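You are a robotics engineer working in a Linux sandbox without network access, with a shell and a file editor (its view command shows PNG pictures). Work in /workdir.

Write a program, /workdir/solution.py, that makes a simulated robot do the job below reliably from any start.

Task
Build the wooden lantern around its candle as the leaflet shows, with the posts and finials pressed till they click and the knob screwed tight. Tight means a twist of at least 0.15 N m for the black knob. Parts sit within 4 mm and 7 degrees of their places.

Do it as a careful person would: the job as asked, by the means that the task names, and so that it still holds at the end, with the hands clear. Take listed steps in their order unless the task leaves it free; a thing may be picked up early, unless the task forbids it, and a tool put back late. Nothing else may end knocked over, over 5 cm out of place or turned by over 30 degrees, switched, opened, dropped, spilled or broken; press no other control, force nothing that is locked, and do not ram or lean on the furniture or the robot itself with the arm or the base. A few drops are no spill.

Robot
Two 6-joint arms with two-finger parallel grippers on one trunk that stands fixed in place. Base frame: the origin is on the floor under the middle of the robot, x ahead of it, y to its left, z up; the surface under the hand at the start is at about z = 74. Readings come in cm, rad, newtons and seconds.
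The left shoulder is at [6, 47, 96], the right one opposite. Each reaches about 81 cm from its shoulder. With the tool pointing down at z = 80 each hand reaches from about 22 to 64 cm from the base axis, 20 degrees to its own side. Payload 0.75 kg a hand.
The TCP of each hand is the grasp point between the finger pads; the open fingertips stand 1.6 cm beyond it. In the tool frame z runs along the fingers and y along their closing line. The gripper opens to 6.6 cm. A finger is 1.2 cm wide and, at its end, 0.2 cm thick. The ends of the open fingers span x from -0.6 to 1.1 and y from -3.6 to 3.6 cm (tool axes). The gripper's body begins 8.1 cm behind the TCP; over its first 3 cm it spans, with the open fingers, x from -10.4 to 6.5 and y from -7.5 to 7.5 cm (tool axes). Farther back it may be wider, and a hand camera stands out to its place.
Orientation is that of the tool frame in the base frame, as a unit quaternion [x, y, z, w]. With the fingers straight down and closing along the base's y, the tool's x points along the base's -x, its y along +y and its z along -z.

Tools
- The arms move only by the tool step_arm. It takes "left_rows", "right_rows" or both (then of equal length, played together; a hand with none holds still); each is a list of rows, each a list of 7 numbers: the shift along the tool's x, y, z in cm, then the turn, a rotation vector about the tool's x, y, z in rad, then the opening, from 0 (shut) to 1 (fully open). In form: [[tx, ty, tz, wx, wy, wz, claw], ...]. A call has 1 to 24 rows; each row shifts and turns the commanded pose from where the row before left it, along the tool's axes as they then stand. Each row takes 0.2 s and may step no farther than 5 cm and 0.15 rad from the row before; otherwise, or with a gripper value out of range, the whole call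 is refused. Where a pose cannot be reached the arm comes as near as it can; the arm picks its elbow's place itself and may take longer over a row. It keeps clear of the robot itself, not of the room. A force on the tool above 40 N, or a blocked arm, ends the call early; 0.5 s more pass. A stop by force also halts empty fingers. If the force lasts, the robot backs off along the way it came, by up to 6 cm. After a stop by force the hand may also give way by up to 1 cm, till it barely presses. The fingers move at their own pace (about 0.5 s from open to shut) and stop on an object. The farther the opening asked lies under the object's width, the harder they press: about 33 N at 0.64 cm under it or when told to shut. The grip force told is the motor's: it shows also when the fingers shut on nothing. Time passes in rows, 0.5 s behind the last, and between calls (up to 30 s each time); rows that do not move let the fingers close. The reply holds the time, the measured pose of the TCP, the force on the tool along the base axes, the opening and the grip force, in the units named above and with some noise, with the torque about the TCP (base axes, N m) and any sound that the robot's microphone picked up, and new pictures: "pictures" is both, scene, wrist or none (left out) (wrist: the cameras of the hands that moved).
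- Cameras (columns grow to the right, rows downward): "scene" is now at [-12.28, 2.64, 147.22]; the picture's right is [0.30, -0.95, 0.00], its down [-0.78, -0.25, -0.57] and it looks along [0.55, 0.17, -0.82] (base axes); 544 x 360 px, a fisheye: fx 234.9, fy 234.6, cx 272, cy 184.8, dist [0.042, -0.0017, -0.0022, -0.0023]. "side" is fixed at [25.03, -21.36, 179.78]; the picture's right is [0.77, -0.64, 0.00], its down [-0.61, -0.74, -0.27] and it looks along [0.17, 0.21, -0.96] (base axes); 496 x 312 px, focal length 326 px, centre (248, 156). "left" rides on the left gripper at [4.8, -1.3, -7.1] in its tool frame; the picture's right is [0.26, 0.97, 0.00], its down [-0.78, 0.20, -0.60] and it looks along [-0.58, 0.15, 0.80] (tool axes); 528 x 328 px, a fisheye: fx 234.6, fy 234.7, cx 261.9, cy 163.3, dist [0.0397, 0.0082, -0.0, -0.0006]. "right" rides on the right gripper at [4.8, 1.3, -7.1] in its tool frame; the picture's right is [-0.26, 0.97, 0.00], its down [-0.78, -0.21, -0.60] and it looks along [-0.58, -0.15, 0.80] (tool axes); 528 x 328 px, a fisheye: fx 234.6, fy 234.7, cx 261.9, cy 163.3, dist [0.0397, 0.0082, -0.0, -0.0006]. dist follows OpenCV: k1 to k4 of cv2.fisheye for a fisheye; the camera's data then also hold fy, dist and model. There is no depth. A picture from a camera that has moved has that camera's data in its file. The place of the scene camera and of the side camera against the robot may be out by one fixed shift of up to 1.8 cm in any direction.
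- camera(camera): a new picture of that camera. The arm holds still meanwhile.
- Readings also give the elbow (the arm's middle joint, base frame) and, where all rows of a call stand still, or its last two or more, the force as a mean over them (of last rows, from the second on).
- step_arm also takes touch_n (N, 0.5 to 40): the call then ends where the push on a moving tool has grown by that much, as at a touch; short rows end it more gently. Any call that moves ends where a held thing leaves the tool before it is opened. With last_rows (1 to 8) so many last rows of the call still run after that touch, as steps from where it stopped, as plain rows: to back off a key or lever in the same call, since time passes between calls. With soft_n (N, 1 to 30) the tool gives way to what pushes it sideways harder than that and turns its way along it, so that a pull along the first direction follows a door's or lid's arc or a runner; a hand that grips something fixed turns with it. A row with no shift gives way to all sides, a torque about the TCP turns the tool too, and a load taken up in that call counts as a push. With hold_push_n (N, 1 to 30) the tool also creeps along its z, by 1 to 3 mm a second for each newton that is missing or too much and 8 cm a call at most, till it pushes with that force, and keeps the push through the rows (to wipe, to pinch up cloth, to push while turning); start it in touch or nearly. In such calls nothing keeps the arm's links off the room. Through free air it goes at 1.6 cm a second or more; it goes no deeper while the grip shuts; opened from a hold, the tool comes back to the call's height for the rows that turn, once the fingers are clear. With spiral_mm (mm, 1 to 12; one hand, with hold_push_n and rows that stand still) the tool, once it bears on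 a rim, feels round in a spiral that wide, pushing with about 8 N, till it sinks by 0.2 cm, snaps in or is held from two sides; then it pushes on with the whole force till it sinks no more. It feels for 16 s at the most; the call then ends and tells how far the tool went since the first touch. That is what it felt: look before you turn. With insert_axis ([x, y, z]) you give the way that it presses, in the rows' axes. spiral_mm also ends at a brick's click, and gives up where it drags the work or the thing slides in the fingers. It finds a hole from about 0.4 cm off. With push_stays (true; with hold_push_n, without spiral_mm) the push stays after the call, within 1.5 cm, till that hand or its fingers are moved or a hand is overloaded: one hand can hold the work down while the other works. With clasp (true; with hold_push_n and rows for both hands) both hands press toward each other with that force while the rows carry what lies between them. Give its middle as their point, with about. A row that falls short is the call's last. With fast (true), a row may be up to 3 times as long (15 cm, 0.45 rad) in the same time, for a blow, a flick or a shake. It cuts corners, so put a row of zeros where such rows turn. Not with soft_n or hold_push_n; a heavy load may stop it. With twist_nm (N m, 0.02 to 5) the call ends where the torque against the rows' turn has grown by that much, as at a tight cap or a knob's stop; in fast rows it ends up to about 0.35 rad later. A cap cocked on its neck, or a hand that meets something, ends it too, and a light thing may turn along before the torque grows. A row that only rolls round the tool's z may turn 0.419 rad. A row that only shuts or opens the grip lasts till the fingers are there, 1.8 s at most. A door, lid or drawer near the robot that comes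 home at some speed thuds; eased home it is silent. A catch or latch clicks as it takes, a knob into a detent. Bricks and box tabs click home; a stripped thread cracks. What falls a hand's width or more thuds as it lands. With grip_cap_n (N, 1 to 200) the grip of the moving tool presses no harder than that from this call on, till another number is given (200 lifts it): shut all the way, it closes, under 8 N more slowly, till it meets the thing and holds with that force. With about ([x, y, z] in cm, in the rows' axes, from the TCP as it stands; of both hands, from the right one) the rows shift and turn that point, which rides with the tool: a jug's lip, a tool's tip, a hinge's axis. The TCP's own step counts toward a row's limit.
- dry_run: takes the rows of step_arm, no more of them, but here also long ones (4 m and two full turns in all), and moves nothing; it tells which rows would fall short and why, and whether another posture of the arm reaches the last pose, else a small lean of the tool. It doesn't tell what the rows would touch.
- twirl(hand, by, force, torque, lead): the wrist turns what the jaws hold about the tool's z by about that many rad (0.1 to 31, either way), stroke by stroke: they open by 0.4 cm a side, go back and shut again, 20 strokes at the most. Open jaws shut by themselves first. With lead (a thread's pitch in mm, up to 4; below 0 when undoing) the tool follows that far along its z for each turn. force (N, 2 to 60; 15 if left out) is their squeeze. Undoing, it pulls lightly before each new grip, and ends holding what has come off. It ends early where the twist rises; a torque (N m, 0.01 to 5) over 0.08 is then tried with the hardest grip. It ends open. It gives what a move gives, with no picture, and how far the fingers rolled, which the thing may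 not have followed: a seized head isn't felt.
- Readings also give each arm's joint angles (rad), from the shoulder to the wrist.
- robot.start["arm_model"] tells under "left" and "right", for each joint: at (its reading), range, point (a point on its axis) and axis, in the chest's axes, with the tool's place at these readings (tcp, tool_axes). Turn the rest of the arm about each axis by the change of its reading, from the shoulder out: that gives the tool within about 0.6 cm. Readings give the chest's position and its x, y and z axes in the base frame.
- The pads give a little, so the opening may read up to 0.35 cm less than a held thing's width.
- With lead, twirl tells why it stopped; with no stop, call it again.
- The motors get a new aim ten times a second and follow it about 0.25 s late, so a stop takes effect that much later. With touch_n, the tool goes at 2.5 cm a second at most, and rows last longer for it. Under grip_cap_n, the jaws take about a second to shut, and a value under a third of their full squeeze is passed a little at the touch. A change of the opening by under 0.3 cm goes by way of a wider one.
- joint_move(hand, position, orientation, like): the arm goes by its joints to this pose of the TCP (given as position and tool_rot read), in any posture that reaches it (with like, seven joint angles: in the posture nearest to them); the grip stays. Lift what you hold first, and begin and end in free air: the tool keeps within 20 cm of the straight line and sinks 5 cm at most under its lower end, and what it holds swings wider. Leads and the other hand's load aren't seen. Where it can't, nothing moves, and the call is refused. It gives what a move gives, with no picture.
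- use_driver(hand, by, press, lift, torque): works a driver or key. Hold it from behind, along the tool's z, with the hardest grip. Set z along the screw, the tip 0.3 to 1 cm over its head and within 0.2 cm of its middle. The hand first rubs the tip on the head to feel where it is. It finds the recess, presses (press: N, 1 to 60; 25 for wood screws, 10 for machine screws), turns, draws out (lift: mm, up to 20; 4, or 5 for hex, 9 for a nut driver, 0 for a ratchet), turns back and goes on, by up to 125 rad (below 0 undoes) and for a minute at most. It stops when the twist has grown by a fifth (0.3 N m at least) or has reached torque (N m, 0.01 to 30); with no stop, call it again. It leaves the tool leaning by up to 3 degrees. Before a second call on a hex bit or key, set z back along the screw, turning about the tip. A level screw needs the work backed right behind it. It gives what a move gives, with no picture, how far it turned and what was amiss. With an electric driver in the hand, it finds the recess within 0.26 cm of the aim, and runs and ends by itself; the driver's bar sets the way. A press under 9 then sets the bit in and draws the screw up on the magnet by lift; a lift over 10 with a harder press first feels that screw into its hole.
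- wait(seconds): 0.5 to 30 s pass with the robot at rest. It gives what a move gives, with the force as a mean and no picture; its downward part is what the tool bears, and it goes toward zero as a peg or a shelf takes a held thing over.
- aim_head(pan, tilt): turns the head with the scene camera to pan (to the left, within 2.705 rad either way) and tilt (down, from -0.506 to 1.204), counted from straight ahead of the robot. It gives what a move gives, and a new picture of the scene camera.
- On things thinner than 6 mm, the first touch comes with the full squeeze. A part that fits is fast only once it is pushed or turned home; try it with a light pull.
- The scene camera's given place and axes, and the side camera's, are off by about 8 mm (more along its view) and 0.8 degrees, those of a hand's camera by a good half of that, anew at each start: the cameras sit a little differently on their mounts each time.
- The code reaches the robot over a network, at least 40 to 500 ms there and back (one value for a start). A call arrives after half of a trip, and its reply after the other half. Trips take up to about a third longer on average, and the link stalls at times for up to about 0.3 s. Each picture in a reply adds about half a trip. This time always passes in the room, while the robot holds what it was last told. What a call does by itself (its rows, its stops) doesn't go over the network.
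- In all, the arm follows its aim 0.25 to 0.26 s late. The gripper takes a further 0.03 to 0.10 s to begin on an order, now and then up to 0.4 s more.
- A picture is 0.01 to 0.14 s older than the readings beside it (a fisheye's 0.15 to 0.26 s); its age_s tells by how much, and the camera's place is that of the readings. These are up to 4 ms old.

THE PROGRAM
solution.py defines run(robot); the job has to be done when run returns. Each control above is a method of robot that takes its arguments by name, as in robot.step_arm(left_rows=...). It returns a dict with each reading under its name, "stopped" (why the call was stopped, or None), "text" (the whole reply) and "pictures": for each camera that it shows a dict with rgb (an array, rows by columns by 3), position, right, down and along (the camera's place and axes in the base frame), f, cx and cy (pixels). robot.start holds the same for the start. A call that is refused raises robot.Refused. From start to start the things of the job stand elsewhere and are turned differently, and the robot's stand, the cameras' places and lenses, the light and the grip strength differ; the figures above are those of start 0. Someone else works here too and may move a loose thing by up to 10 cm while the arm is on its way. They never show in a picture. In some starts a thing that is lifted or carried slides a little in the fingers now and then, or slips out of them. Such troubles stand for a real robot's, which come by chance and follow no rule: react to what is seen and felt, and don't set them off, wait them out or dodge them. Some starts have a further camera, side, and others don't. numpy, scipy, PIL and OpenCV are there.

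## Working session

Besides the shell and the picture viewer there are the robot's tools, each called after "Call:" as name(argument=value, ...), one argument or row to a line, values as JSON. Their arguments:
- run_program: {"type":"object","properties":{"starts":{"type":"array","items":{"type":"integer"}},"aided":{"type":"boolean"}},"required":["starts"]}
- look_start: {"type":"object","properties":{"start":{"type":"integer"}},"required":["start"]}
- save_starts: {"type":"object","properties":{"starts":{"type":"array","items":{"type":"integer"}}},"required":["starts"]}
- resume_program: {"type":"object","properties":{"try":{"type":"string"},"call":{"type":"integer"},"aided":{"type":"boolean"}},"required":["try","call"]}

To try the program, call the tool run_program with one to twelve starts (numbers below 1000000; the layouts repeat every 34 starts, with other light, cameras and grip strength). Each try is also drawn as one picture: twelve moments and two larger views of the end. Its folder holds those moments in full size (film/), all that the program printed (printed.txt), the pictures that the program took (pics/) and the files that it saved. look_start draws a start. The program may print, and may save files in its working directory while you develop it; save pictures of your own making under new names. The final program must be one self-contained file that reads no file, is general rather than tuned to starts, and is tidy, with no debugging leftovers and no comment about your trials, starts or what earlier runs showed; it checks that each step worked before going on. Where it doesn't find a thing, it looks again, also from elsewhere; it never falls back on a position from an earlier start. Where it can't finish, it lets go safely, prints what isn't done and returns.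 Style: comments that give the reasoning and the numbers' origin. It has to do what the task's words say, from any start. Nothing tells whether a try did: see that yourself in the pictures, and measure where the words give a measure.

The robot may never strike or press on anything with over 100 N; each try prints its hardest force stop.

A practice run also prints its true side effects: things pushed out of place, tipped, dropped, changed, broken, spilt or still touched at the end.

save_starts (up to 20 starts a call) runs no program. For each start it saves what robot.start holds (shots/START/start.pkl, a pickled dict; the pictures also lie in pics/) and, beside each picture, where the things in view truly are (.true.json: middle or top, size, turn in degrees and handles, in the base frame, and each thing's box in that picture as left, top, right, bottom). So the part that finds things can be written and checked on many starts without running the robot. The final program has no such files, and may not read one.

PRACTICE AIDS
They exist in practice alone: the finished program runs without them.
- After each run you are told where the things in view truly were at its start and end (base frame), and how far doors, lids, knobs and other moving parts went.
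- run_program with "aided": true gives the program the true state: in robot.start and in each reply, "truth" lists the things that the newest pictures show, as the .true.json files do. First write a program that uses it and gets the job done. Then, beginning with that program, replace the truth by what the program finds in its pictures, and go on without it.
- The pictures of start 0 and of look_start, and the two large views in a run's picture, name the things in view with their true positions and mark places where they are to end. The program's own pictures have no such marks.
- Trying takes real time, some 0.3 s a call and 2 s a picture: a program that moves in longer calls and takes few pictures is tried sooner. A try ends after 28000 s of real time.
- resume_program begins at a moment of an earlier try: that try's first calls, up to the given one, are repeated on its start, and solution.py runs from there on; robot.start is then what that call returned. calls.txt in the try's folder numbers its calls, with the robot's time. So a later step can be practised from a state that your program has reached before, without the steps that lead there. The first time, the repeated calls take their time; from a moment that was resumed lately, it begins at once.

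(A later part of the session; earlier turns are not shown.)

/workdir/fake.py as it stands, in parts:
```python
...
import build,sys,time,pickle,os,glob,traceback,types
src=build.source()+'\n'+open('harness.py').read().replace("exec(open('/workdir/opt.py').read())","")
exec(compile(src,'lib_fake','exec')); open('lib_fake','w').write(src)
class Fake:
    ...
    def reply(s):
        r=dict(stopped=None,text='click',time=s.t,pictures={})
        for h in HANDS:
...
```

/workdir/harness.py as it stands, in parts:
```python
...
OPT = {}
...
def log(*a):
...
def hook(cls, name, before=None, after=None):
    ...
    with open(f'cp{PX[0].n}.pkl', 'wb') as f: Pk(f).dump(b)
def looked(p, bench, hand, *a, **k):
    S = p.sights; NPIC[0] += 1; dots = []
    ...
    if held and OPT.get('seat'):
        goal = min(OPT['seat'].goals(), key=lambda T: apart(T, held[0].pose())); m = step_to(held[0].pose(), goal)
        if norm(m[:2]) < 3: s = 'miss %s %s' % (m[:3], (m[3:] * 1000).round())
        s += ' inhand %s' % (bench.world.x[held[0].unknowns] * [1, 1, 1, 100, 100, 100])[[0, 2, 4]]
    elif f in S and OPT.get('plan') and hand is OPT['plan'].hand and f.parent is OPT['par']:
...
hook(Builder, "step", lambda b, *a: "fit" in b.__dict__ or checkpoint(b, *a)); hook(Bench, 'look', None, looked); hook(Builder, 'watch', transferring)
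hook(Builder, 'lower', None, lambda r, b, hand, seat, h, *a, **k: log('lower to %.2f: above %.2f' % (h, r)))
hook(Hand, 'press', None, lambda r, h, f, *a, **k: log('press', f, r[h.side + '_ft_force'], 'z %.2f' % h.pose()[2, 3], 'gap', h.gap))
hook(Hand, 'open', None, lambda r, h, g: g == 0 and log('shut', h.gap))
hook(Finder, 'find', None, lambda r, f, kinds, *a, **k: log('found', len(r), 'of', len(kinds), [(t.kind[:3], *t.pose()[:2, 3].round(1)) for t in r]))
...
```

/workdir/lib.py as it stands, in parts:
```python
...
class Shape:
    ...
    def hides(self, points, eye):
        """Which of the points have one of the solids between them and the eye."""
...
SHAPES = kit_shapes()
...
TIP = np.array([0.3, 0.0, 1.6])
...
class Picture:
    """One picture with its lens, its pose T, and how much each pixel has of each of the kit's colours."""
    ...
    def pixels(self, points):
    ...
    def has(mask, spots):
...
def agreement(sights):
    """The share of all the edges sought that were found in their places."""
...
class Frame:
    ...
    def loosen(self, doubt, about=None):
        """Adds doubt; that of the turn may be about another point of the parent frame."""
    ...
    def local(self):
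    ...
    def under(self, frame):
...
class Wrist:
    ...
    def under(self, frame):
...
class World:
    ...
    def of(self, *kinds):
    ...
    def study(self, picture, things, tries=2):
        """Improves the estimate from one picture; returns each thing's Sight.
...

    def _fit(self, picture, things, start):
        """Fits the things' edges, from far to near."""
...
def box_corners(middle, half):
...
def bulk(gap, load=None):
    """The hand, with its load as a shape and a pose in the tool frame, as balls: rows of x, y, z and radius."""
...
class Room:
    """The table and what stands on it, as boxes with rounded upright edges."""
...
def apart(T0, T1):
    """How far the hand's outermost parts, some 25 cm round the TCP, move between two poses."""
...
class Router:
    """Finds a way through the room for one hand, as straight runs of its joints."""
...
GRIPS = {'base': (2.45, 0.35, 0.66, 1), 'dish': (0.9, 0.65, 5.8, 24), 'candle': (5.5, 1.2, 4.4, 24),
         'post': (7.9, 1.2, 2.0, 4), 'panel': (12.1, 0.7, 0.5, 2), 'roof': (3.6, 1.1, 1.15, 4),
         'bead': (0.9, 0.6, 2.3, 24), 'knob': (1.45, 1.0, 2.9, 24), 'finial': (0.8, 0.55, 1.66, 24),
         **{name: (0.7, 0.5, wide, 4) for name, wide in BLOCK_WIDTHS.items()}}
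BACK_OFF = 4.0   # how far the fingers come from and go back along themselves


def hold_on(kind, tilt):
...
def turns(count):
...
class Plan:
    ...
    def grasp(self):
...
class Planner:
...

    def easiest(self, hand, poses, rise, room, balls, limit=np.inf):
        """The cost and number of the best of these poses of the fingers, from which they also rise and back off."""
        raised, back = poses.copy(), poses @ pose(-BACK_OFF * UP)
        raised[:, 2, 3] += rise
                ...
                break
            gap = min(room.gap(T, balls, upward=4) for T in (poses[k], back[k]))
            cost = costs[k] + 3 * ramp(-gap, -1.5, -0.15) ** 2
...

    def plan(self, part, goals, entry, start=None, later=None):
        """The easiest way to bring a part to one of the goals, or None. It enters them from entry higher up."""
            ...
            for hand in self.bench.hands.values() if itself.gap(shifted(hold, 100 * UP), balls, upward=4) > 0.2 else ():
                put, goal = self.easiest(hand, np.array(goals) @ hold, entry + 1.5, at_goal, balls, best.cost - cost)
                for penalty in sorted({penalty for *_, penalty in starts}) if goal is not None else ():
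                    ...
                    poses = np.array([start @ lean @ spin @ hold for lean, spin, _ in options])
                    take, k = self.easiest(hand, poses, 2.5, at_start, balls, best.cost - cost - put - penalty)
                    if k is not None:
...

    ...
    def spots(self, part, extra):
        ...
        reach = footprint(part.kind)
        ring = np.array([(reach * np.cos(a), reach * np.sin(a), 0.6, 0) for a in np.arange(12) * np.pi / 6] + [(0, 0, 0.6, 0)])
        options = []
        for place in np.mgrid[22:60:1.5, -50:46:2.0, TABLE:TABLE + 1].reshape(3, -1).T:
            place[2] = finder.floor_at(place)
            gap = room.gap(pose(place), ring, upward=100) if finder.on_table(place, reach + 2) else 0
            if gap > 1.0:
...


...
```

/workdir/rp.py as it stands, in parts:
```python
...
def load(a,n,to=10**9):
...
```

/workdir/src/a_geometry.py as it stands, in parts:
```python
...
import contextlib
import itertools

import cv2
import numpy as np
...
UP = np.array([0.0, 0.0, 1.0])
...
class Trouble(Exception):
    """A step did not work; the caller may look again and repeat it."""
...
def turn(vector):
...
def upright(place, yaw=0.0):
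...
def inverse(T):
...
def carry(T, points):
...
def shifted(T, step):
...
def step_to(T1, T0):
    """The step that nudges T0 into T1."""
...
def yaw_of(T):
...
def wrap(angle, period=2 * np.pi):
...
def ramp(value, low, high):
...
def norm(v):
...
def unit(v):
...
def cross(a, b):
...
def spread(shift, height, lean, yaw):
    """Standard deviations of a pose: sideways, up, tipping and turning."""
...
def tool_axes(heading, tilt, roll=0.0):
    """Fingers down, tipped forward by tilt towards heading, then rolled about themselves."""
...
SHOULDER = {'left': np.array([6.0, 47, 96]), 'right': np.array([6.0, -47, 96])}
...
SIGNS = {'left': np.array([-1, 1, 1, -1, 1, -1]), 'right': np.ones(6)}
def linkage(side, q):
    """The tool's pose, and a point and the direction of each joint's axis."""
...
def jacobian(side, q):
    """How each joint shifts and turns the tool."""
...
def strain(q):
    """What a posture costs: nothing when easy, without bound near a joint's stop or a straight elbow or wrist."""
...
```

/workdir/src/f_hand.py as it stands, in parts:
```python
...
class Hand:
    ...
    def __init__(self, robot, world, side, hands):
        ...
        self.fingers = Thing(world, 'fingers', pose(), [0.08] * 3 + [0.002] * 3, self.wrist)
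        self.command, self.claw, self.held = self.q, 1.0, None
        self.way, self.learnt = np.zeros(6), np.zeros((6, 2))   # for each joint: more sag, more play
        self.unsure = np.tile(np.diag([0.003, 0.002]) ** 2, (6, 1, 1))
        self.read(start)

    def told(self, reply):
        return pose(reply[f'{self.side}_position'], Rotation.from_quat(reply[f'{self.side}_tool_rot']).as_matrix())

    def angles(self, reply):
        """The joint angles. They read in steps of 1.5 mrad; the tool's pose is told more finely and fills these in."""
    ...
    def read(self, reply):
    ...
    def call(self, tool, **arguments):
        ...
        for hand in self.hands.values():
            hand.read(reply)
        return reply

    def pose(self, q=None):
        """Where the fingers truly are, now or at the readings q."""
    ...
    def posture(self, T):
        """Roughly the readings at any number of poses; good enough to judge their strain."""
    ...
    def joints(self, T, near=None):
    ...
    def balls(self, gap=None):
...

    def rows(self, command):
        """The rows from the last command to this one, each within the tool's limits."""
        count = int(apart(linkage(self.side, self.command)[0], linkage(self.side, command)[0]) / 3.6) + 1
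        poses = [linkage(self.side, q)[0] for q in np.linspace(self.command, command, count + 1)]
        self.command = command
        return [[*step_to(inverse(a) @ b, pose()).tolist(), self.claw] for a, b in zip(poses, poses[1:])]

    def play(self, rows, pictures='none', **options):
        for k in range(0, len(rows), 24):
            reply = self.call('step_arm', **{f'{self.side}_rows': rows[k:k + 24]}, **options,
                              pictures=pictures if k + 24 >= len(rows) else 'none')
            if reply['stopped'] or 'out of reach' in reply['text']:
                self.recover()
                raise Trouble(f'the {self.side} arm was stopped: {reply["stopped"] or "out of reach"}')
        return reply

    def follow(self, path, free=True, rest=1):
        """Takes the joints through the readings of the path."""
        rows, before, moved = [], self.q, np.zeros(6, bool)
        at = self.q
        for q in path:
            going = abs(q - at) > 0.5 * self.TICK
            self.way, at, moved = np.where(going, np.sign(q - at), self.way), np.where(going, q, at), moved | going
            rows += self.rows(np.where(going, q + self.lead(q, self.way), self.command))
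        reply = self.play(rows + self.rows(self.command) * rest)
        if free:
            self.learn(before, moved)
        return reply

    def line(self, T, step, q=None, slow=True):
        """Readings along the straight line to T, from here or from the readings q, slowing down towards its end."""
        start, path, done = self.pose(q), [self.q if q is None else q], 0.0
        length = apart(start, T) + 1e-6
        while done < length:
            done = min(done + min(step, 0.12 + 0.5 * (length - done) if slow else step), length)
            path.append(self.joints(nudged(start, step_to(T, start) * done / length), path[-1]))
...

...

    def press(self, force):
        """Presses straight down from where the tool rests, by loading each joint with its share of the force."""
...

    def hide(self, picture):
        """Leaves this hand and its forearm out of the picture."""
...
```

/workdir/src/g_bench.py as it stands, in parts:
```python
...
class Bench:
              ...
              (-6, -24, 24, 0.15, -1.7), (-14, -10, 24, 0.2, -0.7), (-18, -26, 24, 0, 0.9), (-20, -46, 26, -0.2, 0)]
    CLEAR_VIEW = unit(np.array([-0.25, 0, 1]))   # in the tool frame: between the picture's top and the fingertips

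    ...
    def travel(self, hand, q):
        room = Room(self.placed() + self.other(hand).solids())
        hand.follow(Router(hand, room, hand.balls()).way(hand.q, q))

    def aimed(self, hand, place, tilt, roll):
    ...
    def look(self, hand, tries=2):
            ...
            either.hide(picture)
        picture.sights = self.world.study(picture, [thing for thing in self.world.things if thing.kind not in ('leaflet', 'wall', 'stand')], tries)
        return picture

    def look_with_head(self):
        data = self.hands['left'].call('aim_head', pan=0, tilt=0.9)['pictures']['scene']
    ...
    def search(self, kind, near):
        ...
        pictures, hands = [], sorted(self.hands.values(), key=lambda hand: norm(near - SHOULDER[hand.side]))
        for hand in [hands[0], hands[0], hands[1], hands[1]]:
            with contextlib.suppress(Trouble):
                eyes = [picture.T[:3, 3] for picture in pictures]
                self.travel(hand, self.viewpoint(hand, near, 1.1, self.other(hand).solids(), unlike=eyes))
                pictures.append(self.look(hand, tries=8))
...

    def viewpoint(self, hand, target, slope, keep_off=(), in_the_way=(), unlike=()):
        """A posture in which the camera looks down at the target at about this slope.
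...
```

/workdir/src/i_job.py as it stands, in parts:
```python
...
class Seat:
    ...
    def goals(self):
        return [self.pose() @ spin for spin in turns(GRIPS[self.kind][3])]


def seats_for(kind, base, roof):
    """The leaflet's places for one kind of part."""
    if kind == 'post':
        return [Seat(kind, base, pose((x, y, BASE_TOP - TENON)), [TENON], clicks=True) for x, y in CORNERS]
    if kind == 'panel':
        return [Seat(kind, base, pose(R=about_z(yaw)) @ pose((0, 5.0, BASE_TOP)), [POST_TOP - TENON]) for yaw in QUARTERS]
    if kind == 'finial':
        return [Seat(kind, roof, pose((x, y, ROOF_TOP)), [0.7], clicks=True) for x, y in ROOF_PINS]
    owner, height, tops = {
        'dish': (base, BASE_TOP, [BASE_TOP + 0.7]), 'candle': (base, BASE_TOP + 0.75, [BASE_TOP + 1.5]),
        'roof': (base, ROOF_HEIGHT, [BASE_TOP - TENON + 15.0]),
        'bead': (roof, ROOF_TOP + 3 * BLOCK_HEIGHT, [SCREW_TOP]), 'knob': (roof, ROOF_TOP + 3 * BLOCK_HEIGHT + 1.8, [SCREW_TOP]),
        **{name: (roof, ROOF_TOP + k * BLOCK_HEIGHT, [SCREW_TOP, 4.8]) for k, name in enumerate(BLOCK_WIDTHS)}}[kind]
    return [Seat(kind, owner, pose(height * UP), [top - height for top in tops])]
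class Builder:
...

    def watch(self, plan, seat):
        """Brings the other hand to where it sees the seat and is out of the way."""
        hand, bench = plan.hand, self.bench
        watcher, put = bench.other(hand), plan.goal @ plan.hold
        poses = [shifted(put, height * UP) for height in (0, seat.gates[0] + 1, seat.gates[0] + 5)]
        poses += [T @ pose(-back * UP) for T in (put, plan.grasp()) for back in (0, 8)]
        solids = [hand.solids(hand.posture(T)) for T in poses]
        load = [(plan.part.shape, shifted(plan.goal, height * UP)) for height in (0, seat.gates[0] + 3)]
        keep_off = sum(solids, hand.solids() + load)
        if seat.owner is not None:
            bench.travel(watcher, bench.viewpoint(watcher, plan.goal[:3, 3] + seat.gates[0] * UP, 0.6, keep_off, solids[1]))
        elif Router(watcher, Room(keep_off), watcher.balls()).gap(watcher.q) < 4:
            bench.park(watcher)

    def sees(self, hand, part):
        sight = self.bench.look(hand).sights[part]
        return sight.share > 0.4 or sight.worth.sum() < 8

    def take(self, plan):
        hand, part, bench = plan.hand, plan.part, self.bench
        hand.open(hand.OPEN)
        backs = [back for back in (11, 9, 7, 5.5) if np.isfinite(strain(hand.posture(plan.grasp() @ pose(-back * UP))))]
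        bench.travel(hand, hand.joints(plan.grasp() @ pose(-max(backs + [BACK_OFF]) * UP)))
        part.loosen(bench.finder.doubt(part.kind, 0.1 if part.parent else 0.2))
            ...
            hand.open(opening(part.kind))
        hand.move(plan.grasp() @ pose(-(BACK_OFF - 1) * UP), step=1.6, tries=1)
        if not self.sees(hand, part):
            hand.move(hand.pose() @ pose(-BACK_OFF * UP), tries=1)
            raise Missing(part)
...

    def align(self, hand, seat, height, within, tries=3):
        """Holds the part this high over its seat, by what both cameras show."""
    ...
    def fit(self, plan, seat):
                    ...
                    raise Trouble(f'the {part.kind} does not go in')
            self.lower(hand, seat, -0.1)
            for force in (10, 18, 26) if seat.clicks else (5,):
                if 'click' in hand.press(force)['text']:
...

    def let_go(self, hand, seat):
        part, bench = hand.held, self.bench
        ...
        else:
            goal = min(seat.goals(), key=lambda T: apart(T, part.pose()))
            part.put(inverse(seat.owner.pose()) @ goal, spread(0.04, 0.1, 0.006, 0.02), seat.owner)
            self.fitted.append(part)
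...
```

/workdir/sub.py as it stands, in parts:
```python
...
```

```bash
cd /workdir; export OMP_NUM_THREADS=1 OPENBLAS_NUM_THREADS=1
python - <<'EOF'
from sub import sub
import re
s=open('src/f_hand.py').read()
a=s.index("    def rows(self, command):"); b=s.index("    def line(self, T")
s=s[:a]+'''    def rows(self, command):
        """The rows from the last command to this one, each within the tool's limits.

        The robot keeps steps to 0.01 cm and 0.01 degree; they are rounded here, or the remainders would add up.
        """
        count, rows = int(apart(self.aim, linkage(self.side, command)[0]) / 3.6) + 1, []
        for q in np.linspace(self.command, command, count + 1)[1:]:
            step = step_to(inverse(self.aim) @ linkage(self.side, q)[0], pose())
            shift, spin = step[:3].round(2), np.radians(np.degrees(step[3:]).round(2))
            self.aim = self.aim @ pose(shift, turn(spin))
            rows.append([*shift.tolist(), *spin.tolist(), self.claw])
        self.command = command
        return rows

    def play(self, rows):
        for k in range(0, len(rows), 24):
            reply = self.call('step_arm', **{f'{self.side}_rows': rows[k:k + 24]}, pictures='none')
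            if reply['stopped'] or 'out of reach' in reply['text']:
                self.assume(self.q)
                raise Trouble(f'the {self.side} arm was stopped: {reply["stopped"] or "out of reach"}')

    def follow(self, path, free=True, start=None):
        """Takes the joints through the readings of the path. Only a free move teaches their leads."""
        rows, before, moved = [], self.q, np.zeros(6, bool)
        at = self.q if start is None else start
        for q in path:
            going = abs(q - at) > 0.5 * self.TICK
            self.way, at, moved = np.where(going, np.sign(q - at), self.way), np.where(going, q, at), moved | going
            rows += self.rows(np.where(moved, q + self.lead(q, self.way), self.command))
        self.meant = path[-1]
        self.play(rows + self.rows(self.command))
        if free:
            self.learn(before, moved)

'''+s[b:]
a=s.index("    def press(self, force):"); b=s.index("    def hide(self")
s=s[:a]+'''    def hover(self, T, tries):
        """Comes down to T from just above it, with every joint wound up in the way that it takes downwards.

        That repeats to half a millimetre. The leads become the mean of what these tries have needed.
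        """
        q = self.joints(T, self.q)
        down = -np.linalg.inv(jacobian(self.side, q))[:, 2]
        self.way = self.way if tries else np.where(down < 0, -1.0, 1.0)
        above = q - 0.5 * down - 0.005 * self.way
        back, forth = (above + self.lead(q, sign * self.way) for sign in (-1, 1))
        commands = [(self.command + back) / 2, back, back, (back + forth) / 2, *np.linspace(forth, forth + q - above, 5)]
        self.meant = q
        self.play([row for command in commands + commands[-1:] for row in self.rows(command)])
        self.learnt[:, 0] += (q - self.q) / (min(tries, 2) + 1.2)

    def sink(self, depth, step):
        """Goes on straight down from where the last move was meant to end; returns how far it is held up."""
        path = self.line(shifted(self.pose(self.meant), -depth * UP), step, self.meant, slow=False)
        self.follow(path, free=False, start=self.meant)
        return self.pose()[2, 3] - self.pose(self.meant)[2, 3]

    def press(self, force):
        """Presses straight down from where the tool rests, by loading each joint with its share of the force."""
        torques = -force * jacobian(self.side, self.q)[2] / 100
        command = self.q + self.lead(self.q, np.sign(torques) * (abs(torques) > 0.3)) + torques / self.STIFFNESS
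        self.play([row for q in np.linspace(self.command, command, 5)[1:] for row in self.rows(q)])

    def assume(self, command):
        self.command, self.meant, self.aim = command, self.q, linkage(self.side, command)[0]

    def reckon(self):
        """Gives the arm a command that is known here: rows only tell it steps from its last one."""
        self.assume(self.q + self.lead(self.q, np.zeros(6)))
        self.call('joint_move', hand=self.side, position=self.aim[:3, 3].tolist(),
                  orientation=Rotation.from_matrix(self.aim[:3, :3]).as_quat().tolist(),
                  like=np.insert(self.command * SIGNS[self.side], 2, 0).tolist())

    def sees(self, poses, points):
        """Which of the points the camera would show beside the open fingers, from each of the hand's poses."""
        cameras = poses @ self.camera.local()
        spots = self.window.pixels(carry(self.window.T, (points - cameras[:, None, :3, 3]) @ cameras[:, :3, :3]))
        return self.window.has(self.window.free, spots)

'''+s[b:]
s=s.replace('''        self.command, self.claw, self.held = self.q, 1.0, None
''','''        self.claw, self.held, self.heard = 1.0, None, []
''').replace('''        self.read(start)
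''','''        self.read(start)
        self.assume(self.q)
        self.window = Picture(start['pictures'][side], self.camera)
        self.hide(self.window)
        self.window.free = cv2.erode(self.window.free, np.ones((21, 21)))   # aims miss by some 10 px
''').replace('''            hand.read(reply)
        return reply
''','''            hand.read(reply)
        self.heard += [sound for line in re.findall('heard: (.*)', reply['text']) for sound in line.split(', ')]
        return reply
''')
open('src/f_hand.py','w').write(s)
sub('a','import itertools\n','import itertools\nimport re\n')

sub('c','''    def _fit(self, picture, things, start):''','''    def trace(self, picture, thing, slips):
        """Follows a thing that may have slipped by a mix of three steps; returns the best fit's share and unknowns."""
        start, P = self.x, self.P
        family = [other for other in self.things if other is thing or other.under(thing)]
        self.P = np.zeros_like(P)
        self.P[thing.unknowns, thing.unknowns] = 0.3 * slips.T @ slips + np.diag(spread(0.02, 0.02, 0.003, 0.003) ** 2)
        fits = []
        for mix in sorted(itertools.product((0, -1, 1), repeat=3), key=norm):
            self.x = start.copy()
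            self.x[thing.unknowns] += mix @ slips
            sights = self._fit(picture, family, self.x.copy())[1]
            fits.append((agreement(sights.values()) - 0.02 * norm(mix), self.x[thing.unknowns].tolist()))
            if fits[-1][0] > 0.75:
                break
        self.x, self.P = start, P
        return max(fits)

    def _fit(self, picture, things, start):''')

s=open('src/g_bench.py').read()
a=s.index("        picture.sights = self.world.study("); b=s.index("    def look_with_head")
s=s[:a]+'''        world = self.world
        things = [thing for thing in world.things if thing.kind not in ('leaflet', 'wall', 'stand')]
        before = world.x.copy(), world.P.copy()
        picture.sights = world.study(picture, things, tries)
        for thing, slips in self.slips():
            share = agreement([picture.sights[other] for other in things if other is thing or other.under(thing)])
            if share < 0.6 and picture.sights[thing].worth.sum() > 12:
                better, unknowns = world.trace(picture, thing, slips)
                if better > max(share + 0.08, 0.5):
                    world.x, world.P = before
                    world.x[thing.unknowns] = unknowns
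                    world.P[thing.unknowns, thing.unknowns] += 0.1 * slips.T @ slips
                    before = world.x.copy(), world.P.copy()
                    picture.sights = world.study(picture, things, tries)
        return picture

    def slips(self):
        """What can move unfelt, with its three likeliest steps: a part in the fingers, and the base on the table."""
        for part in filter(None, (hand.held for hand in self.hands.values())):
            pivot = np.array([0, 0.1, 0])
            yield part, np.array([[*cross(pivot, part.local()[:3, 3] - TIP / 2), *pivot], [0.4, 0, 0, 0, 0, 0], [0, 0, 0.5, 0, 0, 0]])
        for base in self.world.of('base'):
            if base.parent is None:
                yield base, np.diag([0.8, 0.8, 0, 0, 0, 0.1])[[0, 1, 5]]

'''+s[b:]
a=s.index("    def viewpoint(")
s=s[:a]+'''    def viewpoint(self, hand, points, slope, keep_off=(), in_the_way=(), along=None, unlike=()):
        """A posture in which the camera looks down on the points at about this slope.

        The hand stays clear of the shapes to keep off. It looks rather along a level line, if one
        is given, and not from where the eyes were that it is to be unlike.
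        """
        target, mount = points.mean(0), hand.camera.local()[:3, 3]
        way, poses = target - SHOULDER[hand.side], [hand.pose()]
        for swing, tilt, roll in itertools.product(np.arange(-0.9, 1, 0.3), np.arange(0, 1.5, 0.2), (0, -0.8, 0.8, -1.6, 1.6, -2.7, 2.7)):
            R = tool_axes(np.arctan2(way[1], way[0]) + swing, tilt, roll)
            poses += [pose(target - R @ (distance * aim + mount), R) for distance in (19, 22, 26, 30, 35) for aim in self.CLEAR_VIEWS]
        poses = np.array(poses)
        postures, eyes = hand.posture(poses), poses[:, :3, 3] + poses[:, :3, :3] @ mount
        postures[0] = hand.q
        rays, travel = unit(eyes - target), norm((postures - hand.q) * [1, 1, 1, 0.5, 0.5, 0.3])
        shown = hand.sees(poses, points)
        costs = (0.5 * strain(postures) + norm(eyes - target) / 8 + 4 * (np.arcsin(rays[:, 2]) - slope) ** 2
                 + 0.2 * travel + 0.3 * (travel > 0) + 6 * (1 - shown.mean(1)))
        if along is not None:
            costs += 1.5 * (1 - (unit(rays[:, :2]) @ unit(along[:2])) ** 2)
        for eye in unlike:
            costs += 6 * ramp(rays @ unit(eye - target), 0.8, 1)
        router = Router(hand, Room(self.placed() + list(keep_off)), bulk(hand.OPEN))
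        screens = [(shape, inverse(T)) for shape, T in [*in_the_way, (self.stand.shape, pose())]]
        best, tested = (np.inf, None), 0
        for k in np.argsort(costs):
            if costs[k] >= best[0] or tested > 60:
                break
            gap = router.gap(postures[k])
            if gap > 2.0:
                hidden = np.any([shape.hides(carry(back, points), carry(back, eyes[k])) for shape, back in screens], 0)
                best, tested = min(best, (costs[k] + 0.5 * max(4 - gap, 0) + 5 * (hidden & shown[k]).mean(), k)), tested + 1
        if best[1] is None:
            raise Trouble(f'the {hand.side} hand finds no place to look from')
        return postures[best[1]]
'''
s=s.replace("    CLEAR_VIEW = unit(np.array([-0.25, 0, 1]))   # in the tool frame: between the picture's top and the fingertips",
"    CLEAR_VIEWS = unit(np.array([[-0.22, 0, 1], [-0.42, 0, 1]]))   # in the tool frame: over and between the fingertips")
s=s.replace("self.viewpoint(hand, near, 1.1, self.other(hand).solids(), unlike=eyes))","self.viewpoint(hand, around, 1.1, self.other(hand).solids(), unlike=eyes))")
s=s.replace("        for hand in [hands[0], hands[0], hands[1], hands[1]]:","        around = box_corners(near, np.array([7, 7, 0]))\n        for hand in [hands[0], hands[0], hands[1], hands[1]]:")
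s=s.replace('''        room = Room(self.placed() + self.other(hand).solids())
        hand.follow(''','''        room = Room(self.placed() + self.other(hand).solids())
        if abs(q - hand.q).max() > hand.TICK:
            hand.follow(''')
open('src/g_bench.py','w').write(s)

sub('h',"""BACK_OFF = 4.0   # how far the fingers come from and go back along themselves

""","""

def back_off(kind):
    \"\"\"How far the fingers come and go along themselves, to be well clear of a part.\"\"\"
    return max(SHAPES[kind].height - GRIPS[kind][0] + GRIPS[kind][1] + 1, 4.0)

""")
sub('h',"def easiest(self, hand, poses, rise, room, balls, limit=np.inf):","def easiest(self, hand, poses, rise, away, room, balls, limit):")
sub('h',"poses @ pose(-BACK_OFF * UP)","poses @ pose(-away * UP)")
sub('h',"for T in (poses[k], back[k]))","for T in np.linspace(poses[k], back[k], int(away / 3) + 1))")
sub('h',"entry + 1.5, at_goal,","entry + 1.5, back_off(kind), at_goal,")
sub('h',"poses, 2.5, at_start,","poses, 2.5, back_off(kind), at_start,")
sub('h',"""        ring = np.array([(reach * np.cos(a), reach * np.sin(a), 0.6, 0) for a in np.arange(12) * np.pi / 6] + [(0, 0, 0.6, 0)])
""","""        disc = np.array([(r * np.cos(a), r * np.sin(a), 0.6, 0)
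                         for r in np.arange(reach, 0, -1.5) for a in np.linspace(0, 2 * np.pi, int(4 * r) + 7)])
""")
sub('h',"room.gap(pose(place), ring, upward=100)","room.gap(pose(place), disc, upward=100)")

s=open('src/i_job.py').read()
a=s.index("    def watch(self"); b=s.index("    def sees(self")
s=s[:a]+'''    def watch(self, plan, seat):
        """Brings the other hand to where it sees the seat and is out of the way."""
        hand, bench, shape = plan.hand, self.bench, plan.part.shape
        watcher, put, top = bench.other(hand), plan.goal @ plan.hold, seat.gates[0]
        poses = [shifted(put, height * UP) for height in (0, top + 1, top + 5)]
        poses += [T @ pose(-back * UP) for T in (put, plan.grasp()) for back in (0, 9)]
        solids = [hand.solids(hand.posture(T)) for T in poses]
        keep_off = sum(solids, hand.solids() + [(shape, shifted(plan.goal, height * UP)) for height in (0, top + 3)])
        if seat.owner is not None:
            # The part's lower end and what it enters, seen across the view of the hand's own camera.
            points = np.vstack([carry(plan.goal, box_corners(top * UP, np.array([*shape.half[:2] + 0.7, high]))) for high in (0.3, 2.5)])
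            screens = solids[1] + [(part.shape, part.pose()) for part in self.fitted]
            bench.travel(watcher, bench.viewpoint(watcher, points, 0.55, keep_off, screens, along=put[:3, 1]))
        elif Router(watcher, Room(keep_off), watcher.balls()).gap(watcher.q) < 4:
            bench.park(watcher)

'''+s[b:]
s=s.replace("backs = [back for back in (11, 9, 7, 5.5) if np.isfinite","backs = [back for back in (11, 9, 7, 5.5) if np.isfinite")
s=s.replace("pose(-max(backs + [BACK_OFF]) * UP)","pose(-max(backs + [away]) * UP)").replace("pose(-(BACK_OFF - 1) * UP)","pose(-(away - 1) * UP)")
s=s.replace("        hand, part, bench = plan.hand, plan.part, self.bench\n        hand.open(hand.OPEN)","        hand, part, bench, away = plan.hand, plan.part, self.bench, back_off(plan.part.kind)\n        hand.open(hand.OPEN)")
s=s.replace("hand.move(hand.pose() @ pose(-BACK_OFF * UP), tries=1)","hand.move(hand.pose() @ pose(-4 * UP), tries=1)").replace("pose(-BACK_OFF * UP)","pose(-back_off(part.kind) * UP)")
a=s.index("    def align(self"); b=s.index("    def let_go(self")
s=s[:a]+'''    def check(self, hand, touched=False):
        """Looks at the part and its seat from both hands. A touch may have moved either."""
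        if touched:
            hand.held.loosen([0.04, 0.02, 0.06, 0.008, 0.02, 0.008], about=TIP / 2)
            self.world.of('base')[0].loosen(spread(0.15, 0.002, 0.0002, 0.015))
        self.bench.look(hand)
        self.bench.look(self.bench.other(hand))

    def enter(self, hand, seat, gate):
        """Brings the part's lower end through the gate, the height at which it can catch.

        The fits leave about as much room as the arm's scatter, and a part that is dragged over a
        rim only swings in the fingers. So it is aimed in free air and tried with a light touch,
        till it goes in.
        """
        part, touched = hand.held, False
        for tries in range(20):
            hand.hover(seat.over(part, gate + (0.2 if tries else 0.3)) @ inverse(part.local()), tries)
            if seat.aside(part) > 0.15 and tries % 3 < 2 and not touched:
                continue
            self.check(hand, touched)
            touched = seat.aside(part) < 0.08 + 0.01 * tries
            if touched:
                depth = min(0.35, gate)
                held_up = hand.sink(seat.height(part) - gate + depth - (hand.pose() - hand.pose(hand.meant))[2, 3], 0.15)
                if held_up > 0.3 * depth:
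                    self.check(hand, touched)
                if seat.height(part) < gate - 0.5 * depth:
                    return
        raise Trouble(f'the {part.kind} does not go in')

    def lower(self, hand, seat, height):
        """Goes down to this height over the seat in short steps; tells whether nothing held the part up."""
        for step in itertools.chain((0.7, 1.0), itertools.repeat(1.5)):
            left = seat.height(hand.held) - height - (hand.pose() - hand.pose(hand.meant))[2, 3]
            if hand.sink(np.clip(left, 0.01, step), 0.3) > 0.65:
                return False
            if left < step:
                return True

    def insert(self, hand, seat):
        part, gates = hand.held, list(seat.gates)
        for _ in range(8):
            self.enter(hand, seat, gates.pop(0))
            clear = self.lower(hand, seat, gates[0] + 0.3 if gates else -0.2)
            self.check(hand, touched=True)
            if not gates and seat.height(part) < (0.5 if seat.clicks else 0.2):
                return
            if not clear or not gates:
                gates.insert(0, seat.height(part))
        raise Trouble(f'the {part.kind} sticks')

    def fit(self, plan, seat):
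        hand, part, bench = plan.hand, plan.part, self.bench
        hand.heard.clear()
        bench.travel(hand, hand.joints(shifted(plan.goal, (seat.gates[0] + 1.5) * UP) @ inverse(part.local())))
        part.loosen([0.1, 0.02, 0.1, 0.004, 0.03, 0.006], about=TIP / 2)
        if seat.owner is None:
            bench.look(hand)
            hand.move(seat.over(part, 0.6) @ inverse(part.local()), step=0.6)
            self.lower(hand, seat, -0.2)
        else:
            self.check(hand)
            self.insert(hand, seat)
        if seat.clicks and 'snap' not in hand.heard:
            for force in (8, 14, 20):
                hand.press(force)
                if 'snap' in hand.heard:
                    break
            hand.press(0)
        self.let_go(hand, seat)

'''+s[b:]
s=s.replace('''        return [self.pose() @ spin for spin in turns(GRIPS[self.kind][3])]
''','''        return [self.pose() @ spin for spin in turns(GRIPS[self.kind][3])]

    def over(self, part, height):
        """The pose at this height over the seat that is nearest to the part's."""
        yaw = yaw_of(inverse(self.pose()) @ part.pose())
        count = GRIPS[self.kind][3]
        return self.pose() @ upright(height * UP, yaw - (count <= 4) * wrap(yaw, 2 * np.pi / count))

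    def height(self, part):
        return carry(inverse(self.pose()), part.pose()[:3, 3])[2]

    def aside(self, part):
        """How far the part's lower end is off sideways; a wide one's ends also count its turn."""
        miss = step_to(part.pose(), self.over(part, self.height(part)))
        return np.hypot(norm(miss[:2]), miss[5] * {'panel': 4.3, 'roof': 7.0}.get(self.kind, 0.8))
''')
s=s.replace("""            goal = min(seat.goals(), key=lambda T: apart(T, part.pose()))
            part.put(inverse(seat.owner.pose()) @ goal,""","""            part.put(inverse(seat.owner.pose()) @ seat.over(part, 0),""")
s=s.replace("""        self.lower(hand, seat, -0.1)
        self.let_go(hand, seat)""","""        self.lower(hand, seat, -0.1)
        self.let_go(hand, seat)""")
open('src/i_job.py','w').write(s)

s=open('harness.py').read()
s=s.replace("""goal = min(OPT['seat'].goals(), key=lambda T: apart(T, held[0].pose())); m = step_to(held[0].pose(), goal)
        if norm(m[:2]) < 3: s = 'miss %s %s' % (m[:3], (m[3:] * 1000).round())
        s += ' inhand %s' % (bench.world.x[held[0].unknowns] * [1, 1, 1, 100, 100, 100])[[0, 2, 4]]""","""s = miss(held[0])
        s += ' in %s' % ints((bench.world.x[held[0].unknowns] * [100, 100, 100, 1000, 1000, 1000])[[0, 2, 4]])""")
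s=s.replace("def looked(","""def ints(v): return ','.join('%d' % round(x) for x in v)
def miss(part):
    m = step_to(part.pose(), OPT['seat'].over(part, 0))
    return 'miss %s/%s' % (ints(m[:3] * 100), ints(m[3:] * 1000)) if norm(m[:2]) < 3 else ''
def looked(""")
a=s.index("hook(Builder, 'lower'"); b=s.index("hook(Hand, 'open'")
s=s[:a]+"""hook(Hand, 'sink', None, lambda r, h, d, *a, **k: log('sink %.2f up %.2f' % (d, r), miss(h.held) if h.held else ''))
hook(Hand, 'hover', None, lambda r, h, T, n: log('hover', n, miss(h.held)))
hook(World, 'trace', None, lambda r, w, p, t, s: log('trace', t.kind, '%.2f' % r[0], ints((np.array(r[1]) - w.x[t.unknowns]) * [100, 100, 100, 1000, 1000, 1000])))
hook(Hand, 'press', None, lambda r, h, f, *a, **k: log('press', f, 'z %.2f' % h.pose()[2, 3], 'gap', h.gap))
"""+s[b:]
open('harness.py','w').write(s)
EOF
cat > opt.py <<'EOF'
def old(b):
    for h in b.bench.hands.values():
        h.heard = []; h.assume(h.command); h.window = Picture(pickle.load(open('/workdir/shots/0/start.pkl','rb'))['pictures'][h.side], h.camera); h.camera.greys.pop(); h.hide(h.window); h.window.free = cv2.erode(h.window.free, np.ones((21, 21))); h.reckon()
OPT.update(resume='/workdir/runs/015_start36/cp183.pkl', patch=old)
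EOF
python build.py harness.py; sed -i "s/text='click'/text='heard: snap'/" fake.py; python fake.py 2 5 8 | tail; grep plan /tmp/fake2.txt | cut -c1-150 | sed -n 5,14p
```

```text
Traceback (most recent call last):
  File "/workdir/fake.py", line 43, in <module>
    for n in sys.argv[1:]: fake(int(n),len(sys.argv)==2)
                           ~~~~^^^^^^^^^^^^^^^^^^^^^^^^^
  File "/workdir/fake.py", line 35, in fake
    for h in b.bench.hands.values(): b.bench.park(h)
                                     ~~~~~~~~~~~~^^^
  File "lib_fake", line 1365, in park
  File "lib_fake", line 1355, in travel
  File "lib_fake", line 1240, in follow
  File "lib_fake", line 1226, in play
  File "lib_fake", line 1159, in call
  File "lib_fake", line 1151, in read
  File "lib_fake", line 1143, in angles
  File "lib_fake", line 1136, in told
KeyError: 'left_position'
```

```bash
cd /workdir && ls && wc -l src/*.py && cat opt.py
```

```text
build.py
bundle.pkl
cal21.pkl
cal32.pkl
dev.py
dims.py
exp
fake.py
harness.py
kin.py
lag.py
layouts
lg.py
lib.py
lib_fake
lib_rp
opt.py
pics
rp.py
runs
see.py
shots
solution.py
src
start0
sub.py
t1.py
t2.py
t20.py
t21.py
t22.py
t3.py
t4.py
t5.py
t6.py
t7.py
t8.py
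tools.py
u1.py
u10.py
u11.py
u12.py
u13.py
u14.py
u15.py
u16.py
u17.py
u18.py
u19.py
u2.py
u20.py
u21.py
u3.py
u4.py
u5.py
u6.py
u7.py
u8.py
u9.py
v
vis0.py
x.sh
   189 src/a_geometry.py
   216 src/b_shapes.py
   409 src/c_vision.py
   155 src/d_finding.py
   125 src/e_room.py
   226 src/f_hand.py
   178 src/g_bench.py
   154 src/h_plan.py
   310 src/i_job.py
  1962 total
def old(b):
    for h in b.bench.hands.values():
        h.heard = []; h.assume(h.command); h.window = Picture(pickle.load(open('/workdir/shots/0/start.pkl','rb'))['pictures'][h.side], h.camera); h.camera.greys.pop(); h.hide(h.window); h.window.free = cv2.erode(h.window.free, np.ones((21, 21))); h.reckon()
OPT.update(resume='/workdir/runs/015_start36/cp183.pkl', patch=old)
```

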